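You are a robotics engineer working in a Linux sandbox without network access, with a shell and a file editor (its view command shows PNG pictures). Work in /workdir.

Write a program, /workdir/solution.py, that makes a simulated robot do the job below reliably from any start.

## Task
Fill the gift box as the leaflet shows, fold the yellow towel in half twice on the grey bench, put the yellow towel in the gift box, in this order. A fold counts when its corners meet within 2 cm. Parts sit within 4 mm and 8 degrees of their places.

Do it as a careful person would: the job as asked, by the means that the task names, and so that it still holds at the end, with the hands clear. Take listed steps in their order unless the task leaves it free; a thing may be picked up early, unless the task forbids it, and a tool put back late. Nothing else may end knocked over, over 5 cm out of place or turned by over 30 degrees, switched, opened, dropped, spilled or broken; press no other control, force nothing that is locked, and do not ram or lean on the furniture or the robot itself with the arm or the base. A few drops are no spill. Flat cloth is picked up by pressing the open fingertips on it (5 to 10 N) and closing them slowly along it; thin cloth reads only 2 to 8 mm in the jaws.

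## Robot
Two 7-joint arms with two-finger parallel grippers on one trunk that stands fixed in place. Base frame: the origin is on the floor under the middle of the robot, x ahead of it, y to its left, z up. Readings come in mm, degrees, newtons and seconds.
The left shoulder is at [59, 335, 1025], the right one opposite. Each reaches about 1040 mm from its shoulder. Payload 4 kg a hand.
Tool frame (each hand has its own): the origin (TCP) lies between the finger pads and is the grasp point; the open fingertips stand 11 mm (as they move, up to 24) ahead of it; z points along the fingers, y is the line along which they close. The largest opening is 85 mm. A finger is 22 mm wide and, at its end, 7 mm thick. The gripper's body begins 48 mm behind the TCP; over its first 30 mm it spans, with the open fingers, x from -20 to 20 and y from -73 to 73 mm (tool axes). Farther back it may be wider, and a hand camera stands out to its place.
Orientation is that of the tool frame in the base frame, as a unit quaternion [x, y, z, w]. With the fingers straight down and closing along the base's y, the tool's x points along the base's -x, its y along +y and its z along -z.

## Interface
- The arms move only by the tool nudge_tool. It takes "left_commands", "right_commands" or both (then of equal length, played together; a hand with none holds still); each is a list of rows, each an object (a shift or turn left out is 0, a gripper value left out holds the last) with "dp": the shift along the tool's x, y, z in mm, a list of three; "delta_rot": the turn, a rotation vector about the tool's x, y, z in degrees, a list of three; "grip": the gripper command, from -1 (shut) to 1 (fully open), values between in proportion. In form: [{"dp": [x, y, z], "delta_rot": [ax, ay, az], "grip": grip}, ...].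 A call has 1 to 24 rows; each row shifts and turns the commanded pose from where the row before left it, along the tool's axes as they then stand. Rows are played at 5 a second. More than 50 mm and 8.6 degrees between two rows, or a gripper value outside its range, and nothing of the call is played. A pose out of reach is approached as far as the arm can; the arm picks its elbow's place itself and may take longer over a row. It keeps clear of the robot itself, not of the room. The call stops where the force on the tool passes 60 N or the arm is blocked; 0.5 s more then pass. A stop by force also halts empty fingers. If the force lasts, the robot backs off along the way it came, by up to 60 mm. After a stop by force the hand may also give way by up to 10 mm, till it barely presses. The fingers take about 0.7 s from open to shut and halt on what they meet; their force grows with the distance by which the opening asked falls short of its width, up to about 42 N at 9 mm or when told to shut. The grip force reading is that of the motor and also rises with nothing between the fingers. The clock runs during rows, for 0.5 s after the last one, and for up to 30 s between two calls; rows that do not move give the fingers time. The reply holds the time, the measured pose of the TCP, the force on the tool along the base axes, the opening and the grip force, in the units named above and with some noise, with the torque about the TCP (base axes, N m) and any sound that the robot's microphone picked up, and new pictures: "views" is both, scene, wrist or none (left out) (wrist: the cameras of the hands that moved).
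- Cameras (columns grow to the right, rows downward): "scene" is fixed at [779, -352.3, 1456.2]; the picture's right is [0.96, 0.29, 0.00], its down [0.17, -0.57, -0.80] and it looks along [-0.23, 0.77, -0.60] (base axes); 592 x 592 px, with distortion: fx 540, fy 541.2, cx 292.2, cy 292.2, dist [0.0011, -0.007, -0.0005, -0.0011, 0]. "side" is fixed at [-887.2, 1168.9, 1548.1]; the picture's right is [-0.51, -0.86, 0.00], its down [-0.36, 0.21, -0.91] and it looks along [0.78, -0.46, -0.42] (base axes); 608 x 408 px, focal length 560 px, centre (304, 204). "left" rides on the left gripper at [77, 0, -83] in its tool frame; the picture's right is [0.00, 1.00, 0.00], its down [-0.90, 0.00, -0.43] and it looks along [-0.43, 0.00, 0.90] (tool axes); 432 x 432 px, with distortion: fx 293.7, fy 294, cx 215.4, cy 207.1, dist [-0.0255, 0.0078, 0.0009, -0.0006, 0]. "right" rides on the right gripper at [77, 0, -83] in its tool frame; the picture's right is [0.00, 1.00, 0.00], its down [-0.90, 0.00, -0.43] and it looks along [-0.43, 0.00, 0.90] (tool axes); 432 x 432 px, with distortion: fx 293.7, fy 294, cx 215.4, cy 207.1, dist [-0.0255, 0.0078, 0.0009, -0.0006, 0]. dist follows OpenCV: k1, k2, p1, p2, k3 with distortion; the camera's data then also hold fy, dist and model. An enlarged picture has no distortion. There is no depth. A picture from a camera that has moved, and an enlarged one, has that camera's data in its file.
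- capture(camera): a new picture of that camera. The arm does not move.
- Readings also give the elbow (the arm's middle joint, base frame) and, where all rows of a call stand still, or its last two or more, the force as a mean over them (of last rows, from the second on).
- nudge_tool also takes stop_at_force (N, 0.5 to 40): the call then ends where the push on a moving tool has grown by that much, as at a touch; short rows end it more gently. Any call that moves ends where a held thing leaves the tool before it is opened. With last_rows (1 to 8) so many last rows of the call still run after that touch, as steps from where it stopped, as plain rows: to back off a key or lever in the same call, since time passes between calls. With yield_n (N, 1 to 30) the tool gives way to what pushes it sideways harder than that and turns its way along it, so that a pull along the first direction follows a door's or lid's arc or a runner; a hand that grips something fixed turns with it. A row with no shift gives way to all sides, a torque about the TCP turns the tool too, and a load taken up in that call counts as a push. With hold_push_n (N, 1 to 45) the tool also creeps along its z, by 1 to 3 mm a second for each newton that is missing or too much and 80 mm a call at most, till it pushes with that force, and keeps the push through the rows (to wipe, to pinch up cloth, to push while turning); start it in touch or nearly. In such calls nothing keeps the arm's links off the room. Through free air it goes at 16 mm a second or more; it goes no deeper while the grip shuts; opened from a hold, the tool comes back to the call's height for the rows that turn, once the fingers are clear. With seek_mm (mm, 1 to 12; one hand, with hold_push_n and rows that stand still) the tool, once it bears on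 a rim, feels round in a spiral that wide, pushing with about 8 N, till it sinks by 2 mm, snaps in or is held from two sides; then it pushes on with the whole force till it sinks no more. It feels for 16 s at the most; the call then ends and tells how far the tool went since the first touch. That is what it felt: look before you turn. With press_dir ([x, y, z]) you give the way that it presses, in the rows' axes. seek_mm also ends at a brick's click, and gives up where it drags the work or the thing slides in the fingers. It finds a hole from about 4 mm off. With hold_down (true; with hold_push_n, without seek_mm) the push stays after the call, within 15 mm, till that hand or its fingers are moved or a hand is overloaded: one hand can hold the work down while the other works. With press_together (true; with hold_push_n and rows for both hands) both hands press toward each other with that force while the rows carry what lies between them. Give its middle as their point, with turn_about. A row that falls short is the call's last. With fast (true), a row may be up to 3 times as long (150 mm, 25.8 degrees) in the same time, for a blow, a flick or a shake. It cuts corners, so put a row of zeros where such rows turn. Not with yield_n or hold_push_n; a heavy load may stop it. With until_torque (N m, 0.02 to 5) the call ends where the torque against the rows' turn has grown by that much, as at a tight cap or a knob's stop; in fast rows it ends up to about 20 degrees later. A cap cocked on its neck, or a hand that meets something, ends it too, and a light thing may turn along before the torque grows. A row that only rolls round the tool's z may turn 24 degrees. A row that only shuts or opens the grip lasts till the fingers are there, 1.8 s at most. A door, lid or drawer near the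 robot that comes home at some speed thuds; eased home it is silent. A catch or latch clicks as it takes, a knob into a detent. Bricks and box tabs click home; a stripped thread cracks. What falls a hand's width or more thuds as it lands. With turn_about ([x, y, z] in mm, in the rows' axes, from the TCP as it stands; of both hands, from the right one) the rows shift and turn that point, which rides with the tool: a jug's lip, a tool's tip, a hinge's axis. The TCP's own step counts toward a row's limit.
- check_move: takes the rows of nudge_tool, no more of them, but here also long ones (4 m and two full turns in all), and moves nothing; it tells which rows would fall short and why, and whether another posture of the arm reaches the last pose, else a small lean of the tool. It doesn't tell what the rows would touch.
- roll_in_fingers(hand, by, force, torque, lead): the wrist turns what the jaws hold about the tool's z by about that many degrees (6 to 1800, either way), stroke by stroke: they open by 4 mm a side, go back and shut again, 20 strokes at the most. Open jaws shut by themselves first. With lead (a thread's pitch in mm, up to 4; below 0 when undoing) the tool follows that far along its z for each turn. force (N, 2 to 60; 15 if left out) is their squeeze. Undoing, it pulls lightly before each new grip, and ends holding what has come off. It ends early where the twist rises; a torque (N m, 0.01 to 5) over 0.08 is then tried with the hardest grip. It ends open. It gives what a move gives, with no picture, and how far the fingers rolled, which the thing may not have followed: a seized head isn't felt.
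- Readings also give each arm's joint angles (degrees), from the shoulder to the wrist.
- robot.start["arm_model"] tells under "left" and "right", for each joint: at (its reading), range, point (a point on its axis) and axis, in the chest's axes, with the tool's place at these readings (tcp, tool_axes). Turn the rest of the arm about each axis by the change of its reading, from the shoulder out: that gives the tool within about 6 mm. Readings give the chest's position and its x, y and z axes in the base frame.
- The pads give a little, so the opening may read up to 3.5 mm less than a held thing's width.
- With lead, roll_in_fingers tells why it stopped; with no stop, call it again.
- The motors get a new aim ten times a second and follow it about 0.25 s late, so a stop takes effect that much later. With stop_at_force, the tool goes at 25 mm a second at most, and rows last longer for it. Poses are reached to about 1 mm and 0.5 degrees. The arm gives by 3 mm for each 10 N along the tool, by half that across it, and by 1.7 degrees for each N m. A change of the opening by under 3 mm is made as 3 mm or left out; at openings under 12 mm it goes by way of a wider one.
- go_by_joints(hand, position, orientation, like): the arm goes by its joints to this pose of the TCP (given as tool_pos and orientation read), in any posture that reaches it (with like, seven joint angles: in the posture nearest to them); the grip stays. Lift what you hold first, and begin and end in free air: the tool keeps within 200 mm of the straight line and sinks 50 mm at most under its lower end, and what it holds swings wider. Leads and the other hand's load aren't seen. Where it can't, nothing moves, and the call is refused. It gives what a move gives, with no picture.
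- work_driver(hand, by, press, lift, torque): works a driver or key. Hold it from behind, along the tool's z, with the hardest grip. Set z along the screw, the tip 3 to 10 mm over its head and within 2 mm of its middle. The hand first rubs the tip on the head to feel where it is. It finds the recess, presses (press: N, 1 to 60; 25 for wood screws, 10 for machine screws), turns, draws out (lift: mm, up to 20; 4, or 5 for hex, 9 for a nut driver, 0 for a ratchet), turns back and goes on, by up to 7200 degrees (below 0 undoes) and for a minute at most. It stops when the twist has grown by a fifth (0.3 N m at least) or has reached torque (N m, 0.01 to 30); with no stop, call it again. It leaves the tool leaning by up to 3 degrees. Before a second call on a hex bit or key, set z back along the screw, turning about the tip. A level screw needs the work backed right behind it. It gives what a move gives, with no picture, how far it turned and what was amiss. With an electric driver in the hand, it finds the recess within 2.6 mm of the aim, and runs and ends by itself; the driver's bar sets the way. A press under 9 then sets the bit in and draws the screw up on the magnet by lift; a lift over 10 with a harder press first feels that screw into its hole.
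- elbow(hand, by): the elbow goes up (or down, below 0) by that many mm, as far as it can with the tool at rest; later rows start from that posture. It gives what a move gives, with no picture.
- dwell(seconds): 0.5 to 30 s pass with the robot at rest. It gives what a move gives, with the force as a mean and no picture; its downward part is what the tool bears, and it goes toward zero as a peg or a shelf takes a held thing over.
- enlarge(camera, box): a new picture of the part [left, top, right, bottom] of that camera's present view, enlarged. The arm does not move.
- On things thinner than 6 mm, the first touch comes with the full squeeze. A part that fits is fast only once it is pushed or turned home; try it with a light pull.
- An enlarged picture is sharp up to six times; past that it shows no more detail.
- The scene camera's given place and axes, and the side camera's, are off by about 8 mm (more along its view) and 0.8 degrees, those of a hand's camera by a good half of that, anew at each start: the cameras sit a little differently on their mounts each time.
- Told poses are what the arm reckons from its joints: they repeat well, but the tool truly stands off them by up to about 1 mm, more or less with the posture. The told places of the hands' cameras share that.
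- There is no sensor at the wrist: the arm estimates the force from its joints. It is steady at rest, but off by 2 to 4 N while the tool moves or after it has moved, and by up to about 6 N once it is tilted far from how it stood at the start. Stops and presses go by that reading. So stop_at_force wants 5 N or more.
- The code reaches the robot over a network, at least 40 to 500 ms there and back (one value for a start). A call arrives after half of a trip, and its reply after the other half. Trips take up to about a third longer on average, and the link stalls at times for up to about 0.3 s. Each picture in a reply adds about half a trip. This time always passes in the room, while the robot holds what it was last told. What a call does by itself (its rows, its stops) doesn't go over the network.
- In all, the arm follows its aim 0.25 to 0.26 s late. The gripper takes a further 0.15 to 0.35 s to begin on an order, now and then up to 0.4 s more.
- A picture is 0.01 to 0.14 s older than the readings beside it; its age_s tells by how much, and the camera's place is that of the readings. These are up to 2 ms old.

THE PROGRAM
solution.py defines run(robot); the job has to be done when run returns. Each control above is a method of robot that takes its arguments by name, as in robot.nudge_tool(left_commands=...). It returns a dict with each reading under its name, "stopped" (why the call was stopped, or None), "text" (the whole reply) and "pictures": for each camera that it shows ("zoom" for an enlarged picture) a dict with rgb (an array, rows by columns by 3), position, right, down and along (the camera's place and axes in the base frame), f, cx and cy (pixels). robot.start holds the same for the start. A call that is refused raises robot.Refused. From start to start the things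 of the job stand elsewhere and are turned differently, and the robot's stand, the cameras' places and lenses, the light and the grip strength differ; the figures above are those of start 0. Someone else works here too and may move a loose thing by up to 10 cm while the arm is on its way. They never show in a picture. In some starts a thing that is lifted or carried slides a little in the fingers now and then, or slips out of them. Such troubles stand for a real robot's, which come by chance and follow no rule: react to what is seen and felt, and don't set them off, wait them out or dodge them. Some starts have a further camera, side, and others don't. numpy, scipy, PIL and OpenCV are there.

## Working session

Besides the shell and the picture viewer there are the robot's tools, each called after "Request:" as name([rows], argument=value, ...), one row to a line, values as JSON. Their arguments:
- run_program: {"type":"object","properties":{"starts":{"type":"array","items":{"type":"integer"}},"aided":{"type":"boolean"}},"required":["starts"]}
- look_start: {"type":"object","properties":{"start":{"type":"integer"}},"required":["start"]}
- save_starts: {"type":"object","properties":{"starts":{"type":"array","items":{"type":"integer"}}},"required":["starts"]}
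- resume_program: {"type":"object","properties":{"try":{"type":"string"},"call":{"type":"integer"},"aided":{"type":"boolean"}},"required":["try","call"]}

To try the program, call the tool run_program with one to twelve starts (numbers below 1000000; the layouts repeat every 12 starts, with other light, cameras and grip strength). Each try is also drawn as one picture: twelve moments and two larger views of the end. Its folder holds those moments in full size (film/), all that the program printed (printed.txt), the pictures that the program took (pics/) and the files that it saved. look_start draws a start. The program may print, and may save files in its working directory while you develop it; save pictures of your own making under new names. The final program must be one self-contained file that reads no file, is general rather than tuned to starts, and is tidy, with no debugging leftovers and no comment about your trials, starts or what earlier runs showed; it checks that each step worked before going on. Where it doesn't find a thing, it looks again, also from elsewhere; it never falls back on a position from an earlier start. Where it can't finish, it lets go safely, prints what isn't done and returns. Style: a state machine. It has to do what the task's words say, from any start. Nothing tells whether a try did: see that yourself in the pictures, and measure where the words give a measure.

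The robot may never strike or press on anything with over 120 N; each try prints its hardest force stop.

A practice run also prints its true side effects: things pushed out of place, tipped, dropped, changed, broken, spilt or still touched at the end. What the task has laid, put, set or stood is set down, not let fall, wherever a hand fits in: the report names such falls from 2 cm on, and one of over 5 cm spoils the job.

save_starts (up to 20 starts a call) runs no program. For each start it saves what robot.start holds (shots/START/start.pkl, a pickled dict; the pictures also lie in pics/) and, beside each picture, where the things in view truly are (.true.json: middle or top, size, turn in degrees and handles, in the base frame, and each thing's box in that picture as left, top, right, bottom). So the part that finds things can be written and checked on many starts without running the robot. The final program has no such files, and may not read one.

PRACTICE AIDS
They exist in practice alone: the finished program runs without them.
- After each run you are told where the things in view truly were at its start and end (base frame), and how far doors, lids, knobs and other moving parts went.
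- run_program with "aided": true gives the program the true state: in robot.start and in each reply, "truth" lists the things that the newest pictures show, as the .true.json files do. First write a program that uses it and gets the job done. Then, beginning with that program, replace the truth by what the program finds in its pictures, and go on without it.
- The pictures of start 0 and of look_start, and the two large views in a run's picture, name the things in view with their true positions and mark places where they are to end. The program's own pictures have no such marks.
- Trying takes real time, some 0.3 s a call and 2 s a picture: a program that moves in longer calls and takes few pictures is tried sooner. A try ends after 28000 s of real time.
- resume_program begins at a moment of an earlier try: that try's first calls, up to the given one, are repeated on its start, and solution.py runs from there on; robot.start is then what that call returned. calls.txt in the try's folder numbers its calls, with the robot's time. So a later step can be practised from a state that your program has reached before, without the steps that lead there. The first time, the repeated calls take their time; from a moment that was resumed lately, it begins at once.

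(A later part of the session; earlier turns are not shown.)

```bash
cd /workdir/dev; cat m_part.py
```

```text
# ---------------------------------------------------------------- solids

class Solid:
    """A block about its middle or, with `foot` (its lower diameter), a round body that may have a `bore` in its top."""

    def __init__(self, size, foot=None, bore=None, bevel=0.0):
        self.half, self.foot, self.bore, self.bevel = np.array(size, float) / 2, foot, bore, bevel

    def radius(self, z):
        return self.half[0] + (self.foot / 2 - self.half[0]) * np.clip(0.5 - z / (2 * self.half[2]), 0, 1)

    def distance(self, q):
        """How far these points, in the solid's own frame, are outside it."""
        if self.foot:
            d = np.stack([np.hypot(q[..., 0], q[..., 1]) - self.radius(q[..., 2]), np.abs(q[..., 2]) - self.half[2]], axis=-1)
        else:
            d = np.abs(q) - self.half
        return np.linalg.norm(np.maximum(d, 0), axis=-1) + np.minimum(d.max(axis=-1), 0)

    def skin(self, step, open_below=False):
        """Points spread evenly over the surface, and at each the outward normal times the area it stands for."""
        def spread(low, high, shift=0.5):
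            count = max(1, round((high - low) / step))
            return low + (np.arange(count) + shift) * (high - low) / count, (high - low) / count

        points, areas, h = [], [], self.half
        if self.foot:
            heights, dz = spread(-h[2], h[2])
            rings = [(self.radius(z), z, dz, 0.0) for z in heights]
            for end in (-1, 1)[open_below:]:
                radii, dr = spread(0, self.radius(end * h[2]))
                rings += [(r, end * h[2], 0.0, end * dr) for r in radii]
            for i, (r, z, side, face) in enumerate(rings):
                arcs, ds = spread(0, 2 * math.pi * r, 0.618 * i % 1)
                out = np.column_stack([np.cos(arcs / r), np.sin(arcs / r), 0 * arcs])
                points.append(r * out + z * UP)
                areas.append(ds * (side * (out - UP * (h[0] - self.foot / 2) / (2 * h[2])) + face * UP))
        else:
            for i, j, k in ((0, 1, 2), (1, 2, 0), (2, 0, 1)):
                (u, du), (v, dv) = spread(-h[j], h[j]), spread(-h[k], h[k])
                for end in (-1, 1):
                    face = np.full((len(u) * len(v), 3), end * h[i])
                    face[:, j], face[:, k] = np.repeat(u, len(v)), np.tile(v, len(u))
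                    points.append(face), areas.append(np.tile(np.eye(3)[i] * end * du * dv, (len(face), 1)))
        return np.vstack(points).astype(np.float32), np.vstack(areas).astype(np.float32)

    def edges(self, eye, open_below=False):
        """Points on the edges and outlines that show from the eye, and the way these run there."""
        h, t, lines = self.half, np.linspace(-0.85, 0.85, 14), []
        if self.foot:
            out = np.array([heading(a) for a in range(0, 360, 10)])
            for end in (-1, 1):
                rim = (self.radius(end * h[2]) - self.bevel) * out + end * (h[2] - self.bevel) * UP
                shows = (((eye - rim) * out).sum(axis=1) > 0) | (end * eye[2] > h[2] and not (open_below and end < 0))
                lines.append((rim[shows], np.cross(UP, out[shows])))
            if self.bore and eye[2] > h[2]:
                lines.append((self.bore / 2 * out + h[2] * UP, np.cross(UP, out)))
            ratio = (h[0] + (h[0] - self.foot / 2) * (eye[2] - h[2]) / (2 * h[2])) / max(math.hypot(*eye[:2]), 1e-6)
            for side in (-1, 1) if abs(ratio) < 0.9 else ():
                way = heading(azimuth(eye) + side * math.degrees(math.acos(ratio)))
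                lines.append((np.outer(self.radius(t * h[2]), way) + np.outer(t * h[2], UP), np.tile(UP, (len(t), 1))))
        else:
            for i, j, k in ((0, 1, 2), (1, 2, 0), (2, 0, 1)):
                for a, b in ((-1, -1), (1, -1), (1, 1), (-1, 1)):
                    if a * eye[j] > h[j] or b * eye[k] > h[k]:
                        points = np.zeros((len(t), 3))
                        points[:, i], points[:, j], points[:, k] = t * h[i], a * (h[j] - self.bevel), b * (h[k] - self.bevel)
                        lines.append((points, np.tile(np.eye(3)[i], (len(t), 1))))
        return [np.vstack(column) for column in zip(*lines)]

    def corners(self):
        if self.foot:
            return np.array([heading(a) * self.radius(z) + z * UP for z in (-self.half[2], self.half[2]) for a in range(0, 360, 10)])
        return np.array([[a, b, c] for c in (-1, 1) for a, b in ((-1, -1), (1, -1), (1, 1), (-1, 1))]) * self.half


class Part:
    """One of the things for the box; `paint` is the piece of it that has its colour, with its middle `lift` mm up."""

    def __init__(self, colour, title, solid, paint=None, lift=0.0):
        self.colour, self.title, self.solid, self.paint, self.lift = colour, title, solid, paint or solid, lift
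        self.reversible = paint is None and solid.foot in (None, 2 * solid.half[0])
        step = math.sqrt(np.abs(self.paint.skin(3.0)[1]).sum()) / 30
        self.skins = [self.paint.skin(s, open_below=bool(paint)) for s in (2.0 * step, step)]
        self.sides = [column[np.abs(unit(self.skins[1][1])[:, 2]) < 0.5] for column in self.skins[1]]

    def edges(self, eye):
        points, ways = self.solid.edges(eye)
        if self.paint is self.solid:
            return points, ways
        cap, cap_ways = self.paint.edges(eye - self.lift * UP, open_below=True)
        body = points[:, 2] < self.lift - self.paint.half[2]
        return np.vstack([points[body], cap + self.lift * UP]), np.vstack([ways[body], cap_ways])


def face_paint_stick(colour):
    return Part(colour, f"{colour} face paint stick", Solid((19, 19, 70), 19, bevel=0.5), Solid((19, 19, 29), 19, bevel=0.5), 20.5)


# In the order in which the leaflet has them go in.
PARTS = [Part("green", "sticker roll", Solid((43, 43, 46), 43, 18)), Part("orange", "souvenir cup", Solid((42, 42, 62), 37.4, 36, 0.3)),
         Part("pink", "bead box", Solid((44, 20, 60), bevel=0.35)), Part("purple", "pin box", Solid((40, 30, 50), bevel=0.35)),
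         *map(face_paint_stick, ("blue", "red", "teal", "black"))]


# ---------------------------------------------------------------- seeing the parts

def painted(view, corner_sets, margin):
    """The pixels that these convex bodies cover, widened by `margin` pixels."""
    mask = np.zeros(view.rgb.shape[:2], np.uint8)
    for corners in corner_sets:
        hull = cv2.convexHull(np.clip(view.project(corners), -4000, 4000).round().astype(np.int32))
        cv2.fillConvexPoly(mask, hull, 1)
        cv2.polylines(mask, [hull], True, 1, 1 + 2 * round(margin))
    return mask > 0


@cached
def behind_fingers(view):
    if view.tool is None:
        return np.zeros(view.rgb.shape[:2], bool)
    return painted(view, [view.tool.apply(piece) for piece in finger_pieces(view.opening)], view.f[0] / 130)


@cached
def off_bench(view):
    """The pixels outside the bench's top, which is the largest patch of plain grey."""
    if view.whole:
        pixels = np.stack(np.meshgrid(*map(np.arange, view.size)), axis=-1)
        return sample(off_bench(view.whole).astype(np.float32), view.whole.project(view.pose.p + 1e4 * view.rays(pixels))) > 0.5
    _, saturation, value = shades(view)
    labels, _ = ndimage.label(ndimage.binary_opening((saturation < 0.2) & (value > 0.68), iterations=3))
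    patch = np.argwhere(labels == np.bincount(labels[labels > 0], minlength=1).argmax())[:, ::-1].astype(np.int32)
    return cv2.fillConvexPoly(np.ones(labels.shape, np.uint8), cv2.convexHull(patch), 0) > 0


@cached
def evidence(view, part):
    """1 where a pixel has the part's colour, -1 where it shows something behind it, near 0 where it cannot tell."""
    colour, gap = part.colour, 1 + 2 * round(part.paint.half.min() * view.f[0] / 1000)
    own = cv2.morphologyEx(tint(view, colour), cv2.MORPH_CLOSE, np.ones((gap, gap), np.uint8))
    others = [tint(view, other.colour) for other in PARTS if other.colour not in (colour, "black")]
    unsure = np.maximum.reduce([*others, ramp(0.33 - shades(view)[2], 0.1) * (colour != "black")])
    told = own - (1 - own) * (1 - 0.85 * unsure)
    if colour in ("black", "green"):
        told[off_bench(view)] = np.minimum(told[off_bench(view)], -0.05)
    told[behind_fingers(view)] = 0
    return told


def coverage(view, image, skin, p, R):
    """The image summed over the picture of this skin (in mm2) at each of these places; also the picture's whole area."""
    (points, areas), camera = skin, view.pose
    turned, middle = (camera.R.T @ R).astype(np.float32), camera.local(p).astype(np.float32)
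    q = points @ turned.transpose(0, 2, 1) + middle[:, None]
    depth = np.maximum(q[..., 2], 20)
    facing = -(np.einsum("mi,mij->mj", middle, turned) @ areas.T + (areas * points).sum(axis=1))
    pixels = q[..., :2] / depth[..., None] * view.f.astype(np.float32) + view.c.astype(np.float32)
    weight = np.maximum(facing, 0) * (np.median(depth[:, 0]) ** 2 / depth ** 3)
    return (weight * sample(image, pixels)).sum(axis=1), weight.sum(axis=1)


def scores(views, part, p, R, fine=True):
    """How much of the part's colour its painted piece covers at each of these places, less what else it covers."""
    return sum(coverage(view, evidence(view, part), part.skins[fine], p, R)[0] for view in views)


def agreement(view, part, pose):
    """The share of the part's painted piece that the view can tell about, and the share that shows its colour.

    The flat end of a black cap mirrors the light and tells nothing."""
    told, place = evidence(view, part), (pose.apply(part.lift * UP)[None], pose.R[None])
    skin = part.sides if part.colour == "black" else part.skins[1]
    seen, right = (coverage(view, image, skin, *place)[0][0] for image in (np.abs(told), np.maximum(told, 0)))
    area = coverage(view, told, part.skins[1], *place)[1][0]
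    return float(seen / area), float(right / area)


def settle(score, pose, shift, spin, rounds=9, count=54):
    """The best pose near this one by score(p, R, fine), with that score; `shift` (mm) and `spin` (deg) are the spreads by axis."""
    random, spread = np.random.default_rng(0), np.r_[np.broadcast_to(shift, 3), np.radians(np.broadcast_to(spin, 3))]
    mean, root = np.zeros(6), np.diag(spread)
    for i in range(rounds):
        x = mean + random.standard_normal((count, 6)) @ root.T
        best = x[np.argsort(-score(pose.p + x[:, :3], Rotation.from_rotvec(x[:, 3:]).as_matrix() @ pose.R, i > rounds / 2))[:count // 6]]
        scatter = 0.7 * (best - mean).T @ (best - mean) / len(best) + 0.3 * root @ root.T
        mean, root = best.mean(axis=0), np.linalg.cholesky(scatter + 1e-12 * np.eye(6))
    pose = pose.nudged(mean)
    return float(score(pose.p[None], pose.R[None], True)[0]), pose


def resting_turns(part):
    """The ways in which the part may stand or lie."""
    faces = [np.eye(3), turn([0, 1, 0], 90), turn([1, 0, 0], 90)]
    if part.solid.foot:
        return np.array([faces[0], *(turn(UP, a) @ turn([0, 1, 0], tilt) for tilt, step in ((20, 60), (90, 15)) for a in range(0, 360, step))])
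    return np.array([turn(UP, a) @ face for face in faces for a in range(0, 180, 15)])


def blobs(views, part, low, high, count=2):
    """The middles of the places within this region that have the part's colour in all views."""
    grid = np.stack(np.meshgrid(*(np.arange(a, b, 6.0) for a, b in zip(low, high)), indexing="ij"), axis=-1)
    votes = np.array([sample(evidence(view, part), view.project(grid)) for view in views])
    solid = ((np.maximum(votes, 0).sum(axis=0) > 1.3) & (votes.min(axis=0) > -0.5)) * votes.sum(axis=0)
    size = part.paint.half.mean() / 10
    score = ndimage.gaussian_filter(solid, size, mode="constant") - ndimage.gaussian_filter(solid, 2 * size, mode="constant")
    peaks = (score == ndimage.maximum_filter(score, 9)) & (score > 0.1)
    return grid[peaks][np.argsort(-score[peaks])[:count]]


def first_fits(views, part, middle):
    """Scores and poses of the painted piece near this point, with no guess at how it is turned."""
    turns = resting_turns(part)
    shifts = np.array([[x, y, z] for x in (-5, 0, 5) for y in (-5, 0, 5) for z in (-7, 0, 7)], float)
    rough = scores(views, part, np.tile(middle + shifts, (len(turns), 1)), np.repeat(turns, len(shifts), axis=0), False).reshape(len(turns), -1)
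    starts = []
    for i in np.argsort(-rough.max(axis=1)):
        if part.solid.foot:
            new = all(turns[i][:, 2] @ start.R[:, 2] < 0.8 for start in starts)
        else:
            new = all(np.abs(np.diag(turns[i].T @ start.R)).min() < 0.8 for start in starts)
        if new and len(starts) < 5:
            starts.append(Pose(middle + shifts[rough[i].argmax()], turns[i]))
    return [settle(functools.partial(scores, views, part), start, 3.5, 8.0) for start in starts]


@cached
def log_colour(view):
    return np.log(balanced(view) + 25).astype(np.float32)


def edge_offsets(view, part, pose, reach):
    """The part's edge points in the view, the way across each edge, how far along that way it is seen, and how clearly."""
    points, ways = part.edges(pose.local(view.pose.p))
    points = pose.apply(points)
    across = unit(np.cross(points - view.pose.p, ways @ pose.R.T))
    t, step = np.linspace(-reach - 1, reach + 1, 41, retstep=True)
    pixels = view.project(points[:, None] + t[:, None] * across[:, None])
    change = np.linalg.norm(ndimage.gaussian_filter1d(sample(log_colour(view), pixels), 0.3 / step, axis=1, order=1), axis=2) / step
    rows, i = np.arange(len(points)), (change * np.exp(-0.5 * (t / reach) ** 2))[:, 3:-3].argmax(axis=1) + 3
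    a, b, c = change[rows, i - 1], change[rows, i], change[rows, i + 1]
    offsets = t[i] + step * np.clip((a - c) / np.minimum(2 * (a - 2 * b + c), -1e-6), -2, 2)
    shown = view.inside(pixels, 1).all(axis=1) & (sample(behind_fingers(view).astype(np.float32), pixels[:, 20:21])[:, 0] < 0.5)
    clarity = np.clip((b - 0.05) / 0.2, 0, 1) * np.where((b >= a) & (b >= c), 1.0, 0.3)
    return points[shown], across[shown], offsets[shown], clarity[shown]


def refine(views, part, pose, freedom, slack=1.0, reaches=(4.0, 3.0, 2.0, 1.5, 1.0, 0.7), start=()):
    """Fits the part's edges to the pictures; returns its pose and the share of its edge points that agree.

    The rows of `freedom` are the shifts (mm) and turns (rad) that are to be expected; each view may be off by `slack` mm."""
    count, x = len(freedom), np.zeros(len(freedom) + 3 * len(views))
    x[:len(start)] = start
    for reach in reaches:
        rows, offsets, weights, fitted = [], [], [], pose.nudged(x[:count] @ freedom)
        for i, view in enumerate(views):
            own = slice(count + 3 * i, count + 3 * i + 3)
            placed = fitted.shifted(slack * x[own])
            points, across, offset, weight = edge_offsets(view, part, placed, reach)
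            row = np.zeros((len(points), len(x)))
            row[:, :count], row[:, own] = np.hstack([across, np.cross(points - placed.p, across)]) @ freedom.T, slack * across
            rows.append(row), offsets.append(offset), weights.append(weight)
        J, offsets, weights, step = np.vstack(rows), np.concatenate(offsets), np.concatenate(weights), np.zeros(len(x))
        for softness in (0.8, 0.5, 0.3, 0.3):
            w = 2.0 * weights / (1 + ((offsets - J @ step) / (softness * reach)) ** 2)
            step = np.linalg.solve(J.T * w @ J + np.eye(len(x)), J.T * w @ offsets - x)
        x += step
    return pose.nudged(x[:count] @ freedom), float(weights[np.abs(offsets - J @ step) < 0.35].sum() / max(len(offsets), 30))


FREE = np.diag([5.0, 5.0, 5.0, 0.2, 0.2, 0.2])
SLIDING = FREE[[0, 1, 5]]
OVER = Pose([0, 0, 0], turn([1, 0, 0], 180))


def lowest(part, pose):
    return pose.apply(part.solid.corners())[:, 2].min()


def merit(views, part, pose):
    """From 0 to 2, how well the edges and the colour of a part at rest agree with the views; also the refined pose."""
    pose, edges = refine(views, part, pose, FREE)
    seen, right = np.sum([agreement(view, part, pose) for view in views], axis=0)
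    low, tilt = lowest(part, pose), angle_between(pose.R[:, 2], UP)
    unlikely = 0.05 * max(0.0, -4 - low) + np.clip(0.02 * (low - 13), 0, 0.2) + 0.15 * (30 < tilt < 70 or tilt > 110)
    return edges + right / max(seen, 1.6) - unlikely, pose


def best_fit(views, closeups, part, middle):
    """The merit and the pose of the part whose colour shows at this point."""
    fits = sorted(first_fits(views, part, middle), key=lambda fit: -fit[0])
    poses = [pose * Pose(-part.lift * UP) for score, pose in fits[:4] if score >= min(0.7 * fits[0][0], fits[0][0])]
    poses += [poses[0] * Pose(2 * part.lift * UP) * OVER] if part.solid.foot else []
    poses += [Pose(poses[0].p, frame(UP, np.cross(poses[0].R[:, 1], UP)))] if abs(poses[0].R[2, 2]) > 0.9 else []
    fits = [merit(closeups, part, pose) for pose in poses]
    note(part.colour, [round(float(f[0]), 2) for f in fits])  #D
    best, pose = max(fits, key=lambda fit: fit[0])
    return best, pose * OVER if part.reversible and pose.R[2, 2] < 0 else pose


def in_fingers(view, part, pose, way, doubt):
    """The pose of the held part, which may have slid this way and turned between the pads; `doubt` weighs against that."""
    closing, still, reaches = view.tool.R[:, 1], np.zeros(3), (3.0, 2.0, 1.2, 0.7)
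    freedom = np.array([[*5.0 * way, *still], [*0.04 * np.cross(closing, pose.p - view.tool.p), *0.04 * closing],
                        [*0.3 * np.cross(closing, way), *still], [*0.4 * closing, *still]])
    firm, edges = refine([view], part, pose, freedom * [[0.1], [0.05], [1], [1]], 0.0, reaches[1:])
    fits = [refine([view], part, pose, freedom, 0.0, reaches, (slide, swing)) for slide in range(-3, 4) for swing in range(-6, 7, 3)]
    slid, better = max(fits, key=lambda fit: fit[1] - 0.01 * norm(fit[0].p - pose.p) - 0.01 * turn_between(fit[0].R, pose.R))
    note('HOLD', f'{edges:.2f} {better:.2f}', view.tool.R.T @ (firm.p - pose.p), view.tool.R.T @ (slid.p - pose.p), turn_between(slid.R, pose.R))  #D
    return slid if better > max(edges + doubt, 0.35) else firm if edges > 0.35 else pose


def is_gone(view, part, pose):
    seen, right = agreement(view, part, pose)
    return seen > 0.4 and right < 0.38 * seen


def lettering(views, part, pose):
    """How much more it looks as if a box's lettered end were its top than its bottom (mm2 of face in view)."""
    points, areas = part.skins[1]
    inner = (np.abs(points[:, :2]) < 0.75 * part.solid.half[:2]).all(axis=1)
    total = 0.0
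    for view in views:
        pale = ramp(0.3 - shades(view)[1], 0.1) * ~behind_fingers(view) - 0.1 * tint(view, part.colour)
        for end in (-1, 1):
            face = inner & (end * areas[:, 2] > 0)
            if end * unit(pose.local(view.pose.p))[2] > 0.25:
                total += 10 * end * coverage(view, pale.astype(np.float32), (points[face], areas[face]), pose.p[None], pose.R[None])[0][0]
    return total


def at_rest(views, part, pose):
    """The pose set exactly upright or flat, on the bench or the board, where it is nearly so."""
    if part.solid.foot and abs(pose.R[2, 2]) < 0.999:
        pose = Pose(pose.p, frame(pose.R[:, 2], -UP))
    axis = np.abs(pose.R[2]).argmax()
    up = pose.R[:, axis] * np.sign(pose.R[2, axis])
    tilt = angle_between(up, UP)
    if tilt < 3.0 and (axis == 2 or part.colour != "orange"):
        pose = Pose(pose.p, turn(np.cross(up, UP), tilt) @ pose.R)
    for floor in (0.0, BOARD_TOP):
        if abs(lowest(part, pose) - floor) < 3.5:
            return refine(views, part, pose.shifted((floor - lowest(part, pose)) * UP), SLIDING, reaches=(2.0, 1.0, 0.7))[0]
    return pose


# ---------------------------------------------------------------- seeing what else is in the way

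BOARD_TOP = 9.0


class Board:
    """The wooden board that the parts came on: a slab with four blocks."""

    pieces = [(Solid((130, 270, BOARD_TOP)), np.array([0, 0, BOARD_TOP / 2]))]
    pieces += [(Solid((32, 32, 14)), np.array([42.0, y, BOARD_TOP + 7])) for y in (-101.3, -33.8, 33.8, 101.3)]

    def edges(self, eye):
        found = [(solid.edges(eye - middle), middle) for solid, middle in self.pieces]
        return np.vstack([points + middle for (points, _), middle in found]), np.vstack([ways for (_, ways), _ in found])

    def find(self, views):
        def pattern(x, y):
            return 2.0 * ((np.abs(x) < 65) & (np.abs(y) < 135)) - ((np.abs(x) < 85) & (np.abs(y) < 155))

        score, pose = flat_matches(views[0], 2 * tint(views[0], "wood") - 1, BOARD_TOP, pattern)[0]
        fits = [refine(views, self, pose * Pose([0, 0, 0], turn(UP, a)), SLIDING, reaches=(7.0, 5.0, 3.0, 2.0)) for a in (0, 180)]
        note('BOARD', score, [round(f[1], 2) for f in fits])  #D
        return max(fits, key=lambda fit: fit[1])[0] if score > 22000 else None


def leaflet_obstacle(view):
    """A slab for the leaflet, which leans back from its lower edge at the back of the bench."""
    _, saturation, value = shades(view)
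    white = ndimage.binary_opening((value > 1.22) & (saturation < 0.15), iterations=2)
    points = view.on_level(np.argwhere(white)[:, ::-1], 0.0)
    points = points[(points[:, 1] > 330) & (points[:, 0] > -300)]
    if len(points) < 150:
        return []
    front = np.percentile(points[:, 1], 0.5)
    left = points[points[:, 1] < front + 60, 0].min()
    return [(Solid((450, 100, 330)), Pose([left + 215, front - 5, 0], turn([1, 0, 0], -30)) * Pose([0, 50, 150]))]


def heap_obstacle(view):
    """A block for the towel's heap."""
    try:
        ring = outline(view, 20.0)
    except Trouble:
        return []
    (x, y), size, yaw = cv2.minAreaRect(ring[:, :2].astype(np.float32))
    return [(Solid((size[0] - 15, size[1] - 15, 60)), Pose([x, y, 30], turn(UP, yaw)))]


def box_obstacles(box):
    pieces = [((101.2, 270, INSERT_TOP), -94.4, 0), ((290, 270, 4), 0, 0)]
    pieces += [wall for side in (-1, 1) for wall in (((3, 270, 36), side * 143.5, 0), ((290, 3, 36), 0, side * 133.5))]
    return [(Solid(size), box * Pose([x, y, size[2] / 2])) for size, x, y in pieces]
```

```bash
cd /workdir/dev; cat m_plan.py m_col.py
```

```text
# ---------------------------------------------------------------- choosing a grasp

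CARRY_HEIGHT = 105.0


def spun(deg):
    return Pose([0, 0, 0], turn(UP, deg))


class Grasp:
    """A way to hold a part: the pads, tilted about their closing line, reach `down` from its top and `past` its axis."""

    def __init__(self, part, across, tilt, down, past):
        half, (cos, sin, _) = part.solid.half, heading(abs(tilt))
        self.tilt, self.down, self.past = tilt, down, past
        self.width = 2 * (half[0] if across else half[1])
        R = turn([0, 1, 0], tilt) @ np.diag([-1.0, 1.0, -1.0])
        tips = np.array([math.copysign(past - 11 * cos, -tilt), 0.0, half[2] - down + 11 * sin])
        axis = Pose(tips, R).local(np.outer(np.arange(-half[2], half[2]), UP))
        self.contact = int(((np.abs(axis[:, 0]) < 10) & (axis[:, 2] < -1) & (axis[:, 2] > -37)).sum())
        self.tool = spun(90 * across) * Pose(tips, R).backed(finger_reach(self.width))
        self.cost = 0.03 * abs(tilt) + 0.15 * max(0, 24 - self.contact) + 0.02 * abs(down - 30) + 0.01 * self.width


@functools.lru_cache(None)
def grasps(part):
    found = [Grasp(part, across, tilt, down, past) for across in ((0,) if part.solid.foot else (0, 1)) for tilt in range(-90, 91, 15)
             for down in (20, 25, 32, 42) if down < 1.4 * part.solid.half[2] for past in ((11,) if tilt == 0 else (7.5, 12, 16))]
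    return sorted((grasp for grasp in found if grasp.contact >= 10), key=lambda grasp: grasp.cost)


class Reach:
    """The hand's way straight down to a part and up again: the pose below, the one above, and the opening."""

    def __init__(self, pose, opening, rise):
        closing = pose.R[:, 1]
        self.pose, self.opening, self.way = pose, opening, unit(UP - closing * closing[2])
        self.above = self.raised(35).shifted((rise - 35) * UP)

    def raised(self, mm):
        return self.pose.shifted(mm * self.way)

    def clearance(self, obstacles, gap):
        for pose in (self.pose, self.raised(14), self.raised(30), self.raised(52)):
            if gap > 1:
                gap = clearance(pose.apply(hand_points(self.opening)), obstacles, gap)
        return gap


def best_reach(arm, part, tool, width, places, obstacles, margins, near=None):
    """The cheapest way to have the hand on the part at one of these places, as (cost, Reach, joint angles above it), or None.

    `tool` is the hand's pose in the part's frame; `margins` are the gaps beside the open fingers to try, with their costs."""
    options = []
    for place in places:
        pose = place * tool
        if pose.R[2, 2] > -0.25 or abs(pose.R[2, 1]) > 0.45:
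            continue
        rise = CARRY_HEIGHT - lowest(part, place)
        reach = Reach(pose, 0, rise)
        if max(arm.kin.span(pose), arm.kin.span(reach.above)) > 712:
            continue
        gap = clearance(pose.apply(hand_points(round(width))[:200]), obstacles)
        run = gap > 2 and arm.kin.follow([reach.above, pose], near)
        if run:
            options.append((0.02 * run[0] + 2 * abs(pose.R[2, 1]), gap, pose, rise, run[1][0]))
    best = None
    for cost, gap, pose, rise, joints in sorted(options, key=lambda option: option[0]):
        for margin, extra in margins:
            if best is None or cost + extra + tightness(gap) < best[0]:
                reach = Reach(pose, round(width + 2 * margin), rise)
                total = cost + extra + tightness(reach.clearance(obstacles, gap))
                if total < (best[0] if best else np.inf):
                    best = total, reach, joints
    return best


def tightness(gap):
    return 0.1 * max(0.0, 7.0 - gap) ** 2 if gap > 2 else np.inf


def alike(part, pose):
    """The poses in which the part looks the same as in this one."""
    return [pose * spun(a) for a in range(0, 360, 15 if part.solid.foot else 180)]


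class Move:
    """A plan to take a part from one pose to another."""

    def __init__(self, cost, grasp, take, put):
        self.cost, self.grasp, self.take, self.put = cost, grasp, take, put


def plan_put(arm, part, tool, width, goals, obstacles, near):
    return best_reach(arm, part, tool, width, goals, obstacles, ((4, 0.0),), near)


def plan_move(arm, part, start, goals, obstacles):
    """The best Move that takes the part from `start` to one of the goals, or None."""
    best, starts = None, alike(part, start)
    for grasp in grasps(part):
        if best and grasp.cost + 1.0 > best.cost:
            break
        take = best_reach(arm, part, grasp.tool, grasp.width, starts, obstacles, ((11, 0.0), (7, 0.6), (4, 2.0)))
        put = take and plan_put(arm, part, grasp.tool, grasp.width, goals, obstacles, take[2])
        if put and (best is None or grasp.cost + take[0] + put[0] < best.cost):
            best = Move(grasp.cost + take[0] + put[0], grasp, take[1], put[1])
    return best


def free_spots(near, obstacles, count=3):
    """Roomy places on the bench, well apart from each other."""
    spots = np.array([[x, y, 10.0] for x in range(-400, 200, 20) for y in range(110, 310, 20)])
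    room = np.min([solid.distance(pose.local(spots)) for solid, pose in obstacles], axis=0)
    spots = spots[np.argsort(0.08 * np.linalg.norm(spots - near, axis=1) - np.minimum(room, 80))]
    for _ in range(count):
        yield level(spots[0])
        spots = spots[np.linalg.norm(spots - spots[0], axis=1) > 90]


def resting_places(part, start, spot, lying):
    """The poses of the part at this spot of the bench: upright, or lying along the bench."""
    side = start.R[:, np.abs(start.R[2, :2]).argmax()]
    flat = frame(heading(0), UP) @ frame(UP, start.R.T @ side * np.sign(side[2] + 1e-6)).T
    turns = [turn(UP, a) @ flat for a in (-30, 0, 30, 150, 180, 210)] if lying else [turn(UP, a) for a in range(0, 360, 15)]
    return [Pose(spot - lowest(part, Pose([0, 0, 0], R)) * UP, R) for R in turns]


def plan_aside(arm, part, start, obstacles):
    """A Move to a free spot of the bench, with the part upright if that can be done; None if there is none."""
    for lying in (False, True):
        moves = []
        for spot in free_spots(start.p, obstacles + [(part.solid, start)]):
            moves += filter(None, [plan_move(arm, part, start, resting_places(part, start, spot, lying), obstacles)])
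            if moves and moves[-1].cost < 5.5:
                break
        if moves:
            return min(moves, key=lambda move: move.cost)
    return None


# ---------------------------------------------------------------- colours

GREY = 150.0
# Hue, its leeway, and the least chroma (as a share of the bench's brightness) and saturation of each colour.
COLOURS = {"green": (126, 30, 0.15, 0.2), "orange": (21, 9.5, 0.2, 0.58), "pink": (334, 17, 0.2, 0.17), "purple": (268, 22, 0.1, 0.15),
           "blue": (224, 14, 0.14, 0.25), "red": (2, 12, 0.22, 0.33), "teal": (174, 26, 0.15, 0.25),
           "wood": (36, 6.5, 0.15, 0.24), "navy": (224, 16, 0.07, 0.3)}


def cached(function):
    def lookup(view, *key):
        if (function, *key) not in view.cache:
            view.cache[(function, *key)] = function(view, *key)
        return view.cache[(function, *key)]
    return lookup


def ramp(excess, width):
    return np.clip(0.5 + excess / width, 0, 1).astype(np.float32)


def sample(image, pixels):
    """The image's values at these places; zero outside it."""
    pixels = np.asarray(pixels, np.float32)
    flat = pixels.reshape(-1, pixels.shape[-2], 2)
    return cv2.remap(image, flat, None, cv2.INTER_LINEAR).reshape(pixels.shape[:-1] + image.shape[2:])


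@cached
def balanced(view):
    """The picture as floats, with the colour cast taken out and the bench's grey at a fixed brightness."""
    rgb = cv2.GaussianBlur(view.rgb, (0, 0), 0.7).astype(np.float32)
    if view.whole:
        grid = np.stack(np.meshgrid(*(np.arange(8, n - 8, 6) for n in view.size)), axis=-1)
        there = sample(balanced(view.whole), view.whole.project(view.pose.p + 1e4 * view.rays(grid)))
        return rgb * (there.mean(axis=(0, 1)) / sample(rgb, grid).mean(axis=(0, 1))).astype(np.float32)
    total = rgb.sum(axis=2) + 20
    grey = rgb[(np.ptp(rgb, axis=2) / total < 0.07) & (total > 200) & (rgb.max(axis=2) < 250)]
    if len(grey) < 500:
        return rgb
    return rgb / np.median(grey / grey.mean(axis=1, keepdims=True), axis=0) * np.float32(GREY / np.percentile(grey.mean(axis=1), 65))


@cached
def shades(view):
    """Hue, saturation and brightness."""
    return cv2.split(cv2.cvtColor(balanced(view).astype(np.float32) / GREY, cv2.COLOR_RGB2HSV))


@cached
def tint(view, name):
    """From 0 to 1: how surely each pixel has the named colour."""
    hue, saturation, value = shades(view)
    if name == "black":
        r, g, b = cv2.split(balanced(view) / GREY)
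        return np.minimum.reduce([ramp(0.44 - value, 0.12), ramp(0.12 - saturation * value, 0.05), ramp(0.03 - g + (r + b) / 2, 0.02)])
    if name == "white":
        return np.minimum(ramp(value - 1.12, 0.15), ramp(0.16 - saturation, 0.08))
    middle, leeway, chroma, least = COLOURS[name]
    return np.minimum.reduce([ramp(leeway - np.abs(wrap(hue - middle)), 4), ramp(saturation * value - chroma, 0.05), ramp(saturation - least, 0.08)])


def flat_matches(view, image, z, template, count=1, step=4.0):
    """The poses at which a flat pattern, template(x, y), best matches the image laid on the level z; best first."""
    reach = view.on_level(view.c, z)[:2] + np.array([[-560.0], [560.0]])
    x, y = np.meshgrid(*(np.arange(low, high, step) for low, high in reach.T))
    plan = sample(image, view.project(np.stack([x, y, np.full_like(x, z)], axis=-1)))
    u, v = np.meshgrid(*[np.arange(-220.0, 221.0, step)] * 2)
    found = []
    for yaw in range(0, 360, 4):
        c, s, _ = heading(yaw)
        score = cv2.matchTemplate(plan, template(c * u + s * v, c * v - s * u).astype(np.float32), cv2.TM_CCORR)
        _, best, _, corner = cv2.minMaxLoc(score)
        found.append((best * step ** 2, Pose([*(reach[0] + 220 + step * np.array(corner)), 0.0], turn(UP, yaw))))
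    scores = np.array([score for score, _ in found])
    peaks = [match for match, top in zip(found, ndimage.maximum_filter1d(scores, 9, mode="wrap")) if match[0] == top]
    return sorted(peaks, key=lambda match: -match[0])[:count]
```

```bash
cd /workdir/dev; cat t_cup.py; cat lib.py; cat lg lo; cat m_box.py | head -60; grep -n "HOLD\|HELD" ../tries/036*29*/log.txt 2>/dev/null | head -12; ls .. 
```

```text
from lib import *
load('m_geo','m_kin','m_rig','d_exp','m_col','m_out','m_box','m_part','m_hand'); from mont import mont
note=lambda *a: print(*[np.round(x,1) if isinstance(x,(np.ndarray,float)) else x for x in a])
ims=[]; cup=PARTS[1]
import re
for run in sys.argv[1:]:
    V=replay(run); ks=[int(l[1:].split()[0]) for l in open(f'/workdir/runs/{run}/log.txt') if 'HOLD' in l]
    on=[l for l in open(f'/workdir/runs/{run}/log.txt') if ' TAKE ' in l]
    k0=[int(l[1:].split()[0]) for l in on if 'orange' in l][0]; k=min(x for x in ks if x>k0)
    v=V[k]; t=v.truth['orange']; pose=Pose(BENCH.local(t['centre'])); print(run,k,t['tilt'])
    seen=in_fingers(v,cup,pose,UP,0.12)
    im=cv2.resize(v.rgb[...,::-1],None,fx=2,fy=2,interpolation=cv2.INTER_CUBIC)
    for P,c in((pose,(255,0,0)),(seen,(0,255,0))):
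        for q in v.project(P.apply(cup.edges(P.local(v.pose.p))[0])): cv2.circle(im,tuple((2*q+.5).round().astype(int)),2,c,-1)
    ims.append(im)
mont(ims,'/workdir/v/a.png',3,640)
import pickle, glob, json, sys, os
def load(*mods):
    g = sys._getframe(1).f_globals
    for m in mods: exec(compile(open(f'/workdir/dev/{m}.py').read(), m, 'exec'), g)
def pic(path):
    import cv2, numpy as np
    d = json.load(open(path[:-4] + '.json')); d['rgb'] = cv2.imread(path)[..., ::-1].copy(); return d
def views(run, cam=None):
    """(call number, picture dict, reply) of each captured picture of a run"""
    d = glob.glob(f'/workdir/runs/{run}')[0]; log = pickle.load(open(d + '/log.pkl', 'rb'))
    acc = {}
    for i, (n, k, r) in enumerate(log): acc = {**acc, **r}; log[i] = (n, k, acc)
    caps = [(i, c, r) for i, (n, k, r) in enumerate(log) if i for c in r['pictures']]
    fs = sorted(glob.glob(d + '/pics/*.png'), key=lambda f: int(os.path.basename(f).split('_')[0]))[-len(caps):]
    return {i: (pic(f), r) for f, (i, c, r) in zip(fs, caps) if cam in (None, c)}
def wrist(V, k, m, cam='left'):
    g = sys._getframe(1).f_globals; base = g['BENCH'].inverse(); p, r = V[k]
    return g['View'](p, cam, base, m, base * g['Pose'](r[cam + '_tool_pos'], g['Rotation'].from_quat(r[cam + '_orientation']).as_matrix()))
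def things(s):
    T = {}
    for f in sorted(glob.glob(f'/workdir/shots/{s}/pics/*.true.json')):
        for t in json.load(open(f))['things']:
            if 'centre' in t: T[t['name'].split()[0]] = t
    return T
def data30(s):
    """overview, calibration, survey views, zooms {name: [views]} of run 030"""
    import numpy as np
    g = sys._getframe(1).f_globals; base = g['BENCH'].inverse(); m = np.zeros(6)
    V = views(f'030_start{s}'); names = [l.split()[3] for l in open(f'/workdir/runs/030_start{s}/log.txt') if 'ZOOM' in l]; full, zooms = [], {}
    for k in sorted(V):
        p, r = V[k]; T = base * g['Pose'](r['left_tool_pos'], g['Rotation'].from_quat(r['left_orientation']).as_matrix())
        if p['f'] < 300: full.append(g['View'](p, 'left', base, m, T))
        else: zooms.setdefault(names.pop(0), []).append(g['View'](p, 'left', base, m, T, full[-1]))
    return full[:2], full[2:7], full[7:], zooms
def replay(run):
    """{call: View} of a run's left/right pictures, with the calibrated mount taken from the log"""
    import numpy as np, re
    g = sys._getframe(1).f_globals; base = g['BENCH'].inverse(); m = np.zeros(6); out = {}; whole = {}
    for l in open(f'/workdir/runs/{run}/log.txt'):
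        if 'CALIB' in l: a, b = re.findall(r'\[([^\[\]]*)\]', l)[-2:]; m[:3] = eval(a); m[3:] = np.radians(eval(b)) / 10
    for l in open(f'/workdir/runs/{run}/log.txt'):
        if 'MOUNTED' in l: m[:] = eval(l[l.index('MOUNTED') + 8:])
    log = pickle.load(open(f'/workdir/runs/{run}/log.pkl', 'rb'))
    for k, (p, r) in views(run).items():
        cam = log[k][1].get('camera'); hand = cam in ('left', 'right')
        T = base * g['Pose'](r[cam + '_tool_pos'], g['Rotation'].from_quat(r[cam + '_orientation']).as_matrix()) if hand else None
        out[k] = g['View'](p, cam, base, m if cam == 'left' else np.zeros(6), T, whole.get(cam) if log[k][0] == 'enlarge' else None, r[cam + '_width'] if hand else None)
        out[k].truth = {t['name'].split()[0]: t for t in r.get('truth', []) if 'centre' in t}
        if log[k][0] != 'enlarge': whole[cam] = out[k]
    return out

def recal(V):
    """recalibrates the mount of a replay with the present box model"""
    g = sys._getframe(1).f_globals; base = g['BENCH'].inverse(); cal = [V[k] for k in sorted(V) if k <= 19][-5:]; t = cal[-1].truth['gift']
    return g['fit_box'](cal, g['Pose'](g['at_height'](base.apply(t['centre']), 0), g['turn'](g['UP'], t['yaw'] + 45.)), lambda v, b: v.inside(v.project(b.apply(g['EDGE_POINTS'])), 6) & ~g['sample'](g['behind_fingers'](v).astype('f'), v.project(b.apply(g['EDGE_POINTS']))[None])[0].astype(bool), True, (6., 3., 1.5, 1.))[0]
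#!/bin/bash
r=$1; shift; cd /workdir
for d in $(ls -d runs/${r}_*); do echo == $d; grep -v '  \. \|^  File\|^    \|^$\|^Traceback' $d/log.txt | grep "${1:-.}" | sed 's/\.0\b//g; s/, /,/g' | cut -c1-${2:-170}; done
#!/bin/bash
# lo RUNDIR from to [width] [drop-pattern]: notes of one try between two call numbers
awk -v a=$2 -v b=$3 '{n=substr($1,2)+0} n>=a && n<=b' /workdir/runs/$1/log.txt | grep -v '  \. \|stops so far\|STATE' | grep -v "${5:-zzzz}" | sed 's/\.0\b//g; s/, /,/g' | cut -c1-${4:-170}


# ---------------------------------------------------------------- seeing the gift box

BOX = np.array([290.0, 270.0, 36.0])
INSERT_TOP, INSERT_EDGE, POCKET_DEPTH = 34.0, -43.8, 20.0
BAY, BAY_SIZE = Pose([49.0, 0.0, 4.0]), np.array([182.0, 260.0])
# Each part's pocket in the box's frame: x, y and its length and width (or diameter), as the leaflet shows them.
POCKETS = {"pink": (-117.0, 101.5, 45.0, 21.1), "purple": (-117.0, 36.5, 41.2, 31.2),
           "green": (-117.0, -32.5, 44.0), "orange": (-117.0, -100.5, 39.0),
           "teal": (-62.1, 100.5, 20.0), "black": (-62.1, 33.5, 20.0), "blue": (-62.1, -33.5, 20.0), "red": (-62.1, -100.5, 20.0)}


def insert_edges():
    """Points on the edges of the insert's top, the way to their dark side, and how far each can be trusted."""
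    edges = []
    for x, y, *size in POCKETS.values():
        middle = np.array([x, y, INSERT_TOP])
        if len(size) == 1:
            edges += [(middle + heading(a) * size[0] / 2, -heading(a), 1.0) for a in range(0, 360, 15)]
            continue
        for k in range(4):
            out, half = size[k % 2] / 2, size[1 - k % 2] / 2 - 3
            edges += [(middle + heading(90 * k) * out + heading(90 * k + 90) * t, -heading(90 * k), 1.0) for t in np.linspace(-half, half, 7)]
    for y in np.linspace(-125, 125, 30):
        edges += [([INSERT_EDGE, y, INSERT_TOP], heading(0), 1.0), ([-142.3, y, INSERT_TOP], heading(180), 0.1)]
    for x in np.linspace(-135, -50, 12):
        edges += [([x, 132.0, INSERT_TOP], heading(90), 0.1), ([x, -132.0, INSERT_TOP], heading(-90), 0.1)]
    return [np.array(column) for column in zip(*edges)]


EDGE_POINTS, EDGE_WAYS, EDGE_TRUST = insert_edges()


def edge_hits(view, box, reach):
    """Where the picture steps from light to dark near each of the insert's edge points, and which of them are clear."""
    points, ways = box.apply(EDGE_POINTS), EDGE_WAYS @ box.R.T
    t, step = np.linspace(-reach - 2, reach + 2, 45, retstep=True)
    pixels = view.project(points[:, None] + t[:, None] * ways[:, None])
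    colour = sample(balanced(view), pixels)
    grey, rows = colour.mean(axis=2), np.arange(len(points))
    fall = -ndimage.gaussian_filter1d(grey, 0.5 / step, axis=1, order=1) / step
    i = fall[:, 2:-2].argmax(axis=1) + 2
    a, b, c = fall[rows, i - 1], fall[rows, i], fall[rows, i + 1]
    shift = t[i] + step * np.clip((a - c) / (2 * (a - 2 * b + c) - 1e-6), -1, 1)
    light = colour[rows, np.maximum(i - int(1.5 / step), 0)]
    clear = (b > 4) & view.inside(pixels, 2).all(axis=1) & (np.ptp(light, axis=1) < 0.2 * light.max(axis=1))
    clear &= light.mean(axis=1) > 0.65 * np.percentile(light.mean(axis=1), 80)
    return view.project(points + shift[:, None] * ways), clear


def fit_box(views, box, in_view, calibrate=False, reaches=(8.0, 4.0, 2.0, 1.2)):
    """The box's pose from the insert's edges, the share of the edge points in view that agree with it, and their number.

    in_view(view, box) tells which edge points show. With `calibrate` the camera's mount and the box's height are fitted too."""
    mount, spread = views[0].mount, np.array([4.0, 4.0, 4.0, 0.008, 0.008, 0.008])
    for reach in reaches:
        shown = [in_view(view, box) for view in views]
        hits = [(pixels, clear & shows) for shows, (pixels, clear) in zip(shown, (edge_hits(view, box, reach) for view in views))]
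        trust = np.concatenate([EDGE_TRUST[clear] for _, clear in hits])
__pycache__
dev
old
pics
runs
shots
solution.py
start0
v
```

```bash
cd /workdir/dev; ./lg 036 'HOLD\|HELD\|TAKE\| IN ' 150 | awk '/^==/{print; next} /TAKE/{on=($0~/orange/)} on' | head -60
```

```text
== runs/036_start24
[130 192.9] TAKE orange cost 1 tilt 0 down 32 open 64 edges 0.42 [0.1,-0.8,0] err[0,-0.5,0] tilt 0/0
[140 208.8] HOLD 0.44 0.53 [-0.1,0.4,-0.4] [0.1,0.5,-0.7] 0.2
[140 208.8] HELD prior err[-0.4,-0.1,0.5] tilt 0.5/1 fit err[-0.3,-0.5,0.9] tilt 0.5/1
[145 218.1] IN (0,0) stopped in row 1 [0.4,-0.7,0.1] [-1.7,0.6,1.3]
== runs/036_start26
[107 139.8] TAKE orange cost 2.2 tilt -30 down 32 open 64 edges 0.56 [0.4,-0.3,0] err[-0.1,-0.1,0] tilt 0/0
[117 154.5] HOLD 0.32 0.54 [-0.2,-0,-0.4] [-0,-0.1,-0.4] 0.5
[117 154.5] HELD prior err[-1.1,-0,-0.2] tilt 0.6/1 fit err[-1.1,-0.2,0.2] tilt 0.2/1
[122 162.2] IN (0,0) stopped in row 1 [-0.3,-0.6,0.5] [-0.7,-1,0.1]
== runs/036_start28
[107 137.8] TAKE orange cost 1.6 tilt -15 down 32 open 64 edges 0.52 [0.5,-1,0] err[1.5,1.2,0] tilt 0/0
[117 153.7] HOLD 0.26 0.42 [-0.1,0.2,-0.3] [-0.3,0.4,-0.3] 0.5
[117 153.7] HELD prior err[0.9,-0.7,-0.1] tilt 0.1/0 fit err[0.5,-0.6,0.3] tilt 0.4/0
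[122 161.5] IN (0,0) stopped in row 1 [-0.4,0.4,1.1] [-0.5,-0.1,1.3]
== runs/036_start29
[112 193.2] TAKE orange cost 3.5 tilt 60 down 32 open 64 edges 0.49 [-0.4,0.6,0] err[-0.8,0.7,-0.1] tilt 87.9/88
[122 211.9] HOLD 0.30 0.45 [0,-0.2,0.1] [-0.7,0.2,-0.7] 2.8
[122 211.9] HELD prior err[0.8,-0.7,1.5] tilt 0.4/1 fit err[0.9,-1.6,1.3] tilt 2.7/1
[127 221.4] IN (0,0) stopped in row 5 [-1,-0.2,21.3] [-0.3,-0.4,1.6]
[131 224] HOLD 0.35 0.45 [0.3,0.1,0.4] [0.9,-0.2,1.3] 2
[131 224] HELD prior err[0.4,-1.2,0.1] tilt 0.2/3 fit err[0.3,0.4,0.4] tilt 1.9/3
[133 229.8] IN (0,0) stopped in row 6 [-1.2,0.1,16.1] [0.1,1.3,2]
[136 235.2] IN (1.5,0) stopped in row 7 [0.5,-0,16.7] [-0.6,3.6,2.2]
[139 239.7] IN (-1.5,0) stopped in row 7 [-0.9,-1.5,17.3] [-1.7,-0.3,3.4]
[142 243.8] IN (0,1.4) stopped in row 5 [-1.8,0.7,20.3] [-3.3,1.4,3.3]
[145 248.6] IN (0,-1.4) stopped in row 7 [1.2,-1.4,19.1] [-0.3,0.1,2.9]
[148 253.1] IN (3,0) stopped in row 6 [-0.3,1.9,19.1] [-1.3,1.6,2.6]
[151 257.4] IN (-3,0) stopped in row 5 [-0.7,-2.7,18.4] [-3.5,0,1.9]
[154 262.2] IN (1.8,1.5) stopped in row 7 [-0.7,1.1,18.7] [-2.1,0.9,3]
[157 266.7] IN (-1.8,-1.5) stopped in row 7 [0.4,-2.6,17.4] [-1.2,0.6,2.9]
[160 271.3] IN (1.8,-1.5) stopped in row 6 [1,1.6,18.3] [-4,0.4,2.4]
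[163 276.3] IN (-1.8,1.5) stopped in row 8 [-2.4,-2.5,16.6] [-1.6,2.8,4.8]
[166 280.6] IN (4.5,0) stopped in row 6 [0.5,3.3,18.7] [-1.1,0,2.9]
[169 285.2] IN (-4.5,0) stopped in row 7 [-1.2,-5.2,15.9] [-2.1,0.9,3.4]
[178 299.2] HOLD 0.12 0.16 [-0,0,0] [-0.6,0,0.6] 0.7
[178 299.2] HELD prior err[0.7,8.2,-2.4] tilt 0.2/18 fit err[0.7,8.2,-2.4] tilt 0.2/18
[183 309.1] IN (0,0) stopped in row 7 [-1.2,-0.6,17.2] [-1.6,2.1,1.7]
[187 312.6] HOLD 0.08 0.15 [-0.1,0,-0.2] [-0.4,0,-1] 1
[187 312.6] HELD prior err[1.2,9.3,-2.4] tilt 0.3/20 fit err[1.2,9.3,-2.4] tilt 0.3/20
[189 317.9] IN (0,0) stopped in row 7 [-1,-0.4,17.3] [-0.2,2.6,1.9]
[192 322.6] IN (1.5,0) stopped in row 8 [-0.2,0.4,17.2] [-0.9,2.8,2.5]
[195 327.6] IN (-1.5,0) stopped in row 8 [-1.2,-2.3,16.4] [0.5,-0.2,2.3]
[198 332.5] IN (0,1.4) stopped in row 7 [-1.4,-1,16.8] [-1.7,0.7,2.8]
[201 337.2] IN (0,-1.4) stopped in row 8 [1,-1.3,16.6] [-1.3,0.8,3.3]
[204 341.7] IN (3,0) stopped in row 6 [0.3,1.7,18.5] [-0.9,-0.1,4.9]
[207 346.6] IN (-3,0) stopped in row 7 [-0.6,-4.3,14.9] [-0.1,2.7,3.2]
[210 351.3] IN (1.8,1.5) stopped in row 6 [-1.1,1.2,17.9] [-1.4,0.3,2.9]
[213 355.9] IN (-1.8,-1.5) stopped in row 7 [0.9,-2.9,16] [-1.9,2.1,2.5]
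[216 361] IN (1.8,-1.5) stopped in row 8 [1.2,-0.3,17.4] [-0.8,1,2]
[219 365.9] IN (-1.8,1.5) stopped in row 7 [-1.7,-3,16] [0.8,1.8,2.5]
[222 370.3] IN (4.5,0) stopped in row 6 [1.3,3.2,18.9] [-1.1,0.1,3.4]
[225 375.1] IN (-4.5,0) stopped in row 8 [-1.5,-5.3,14.6] [-2.1,2.5,3]
[231 384.3] HOLD 0.04 0.15 [-0.1,0,-0] [-4.9,-0,2.7] 0.2
[231 384.3] HELD prior err[-4,14.1,-5.5] tilt 0.3/33 fit err[-4,14.1,-5.5] tilt 0.3/33
[239 405.7] TAKE orange cost 2.6 tilt -45 down 32 open 64 edges 0.01 [2,-1.8,0] err[5.2,-10.1,11] tilt 0/88
[266 461.5] TAKE orange cost 4 tilt -60 down 32 open 64 edges 0.41 [0.4,0.2,0] err[-1,0.7,-0.1] tilt 87.7/88
[276 478.8] HOLD 0.44 0.58 [0.2,-0,0.1] [0.4,0,-0] 0.5
[276 478.8] HELD prior err[-1,0.3,1] tilt 0.3/1 fit err[-1.3,0.2,0.6] tilt 0.8/1
[281 489.8] IN (0,0) stopped in row 1 [-0.2,-0.5,1.2] [-1.6,2.4,2.9]
```

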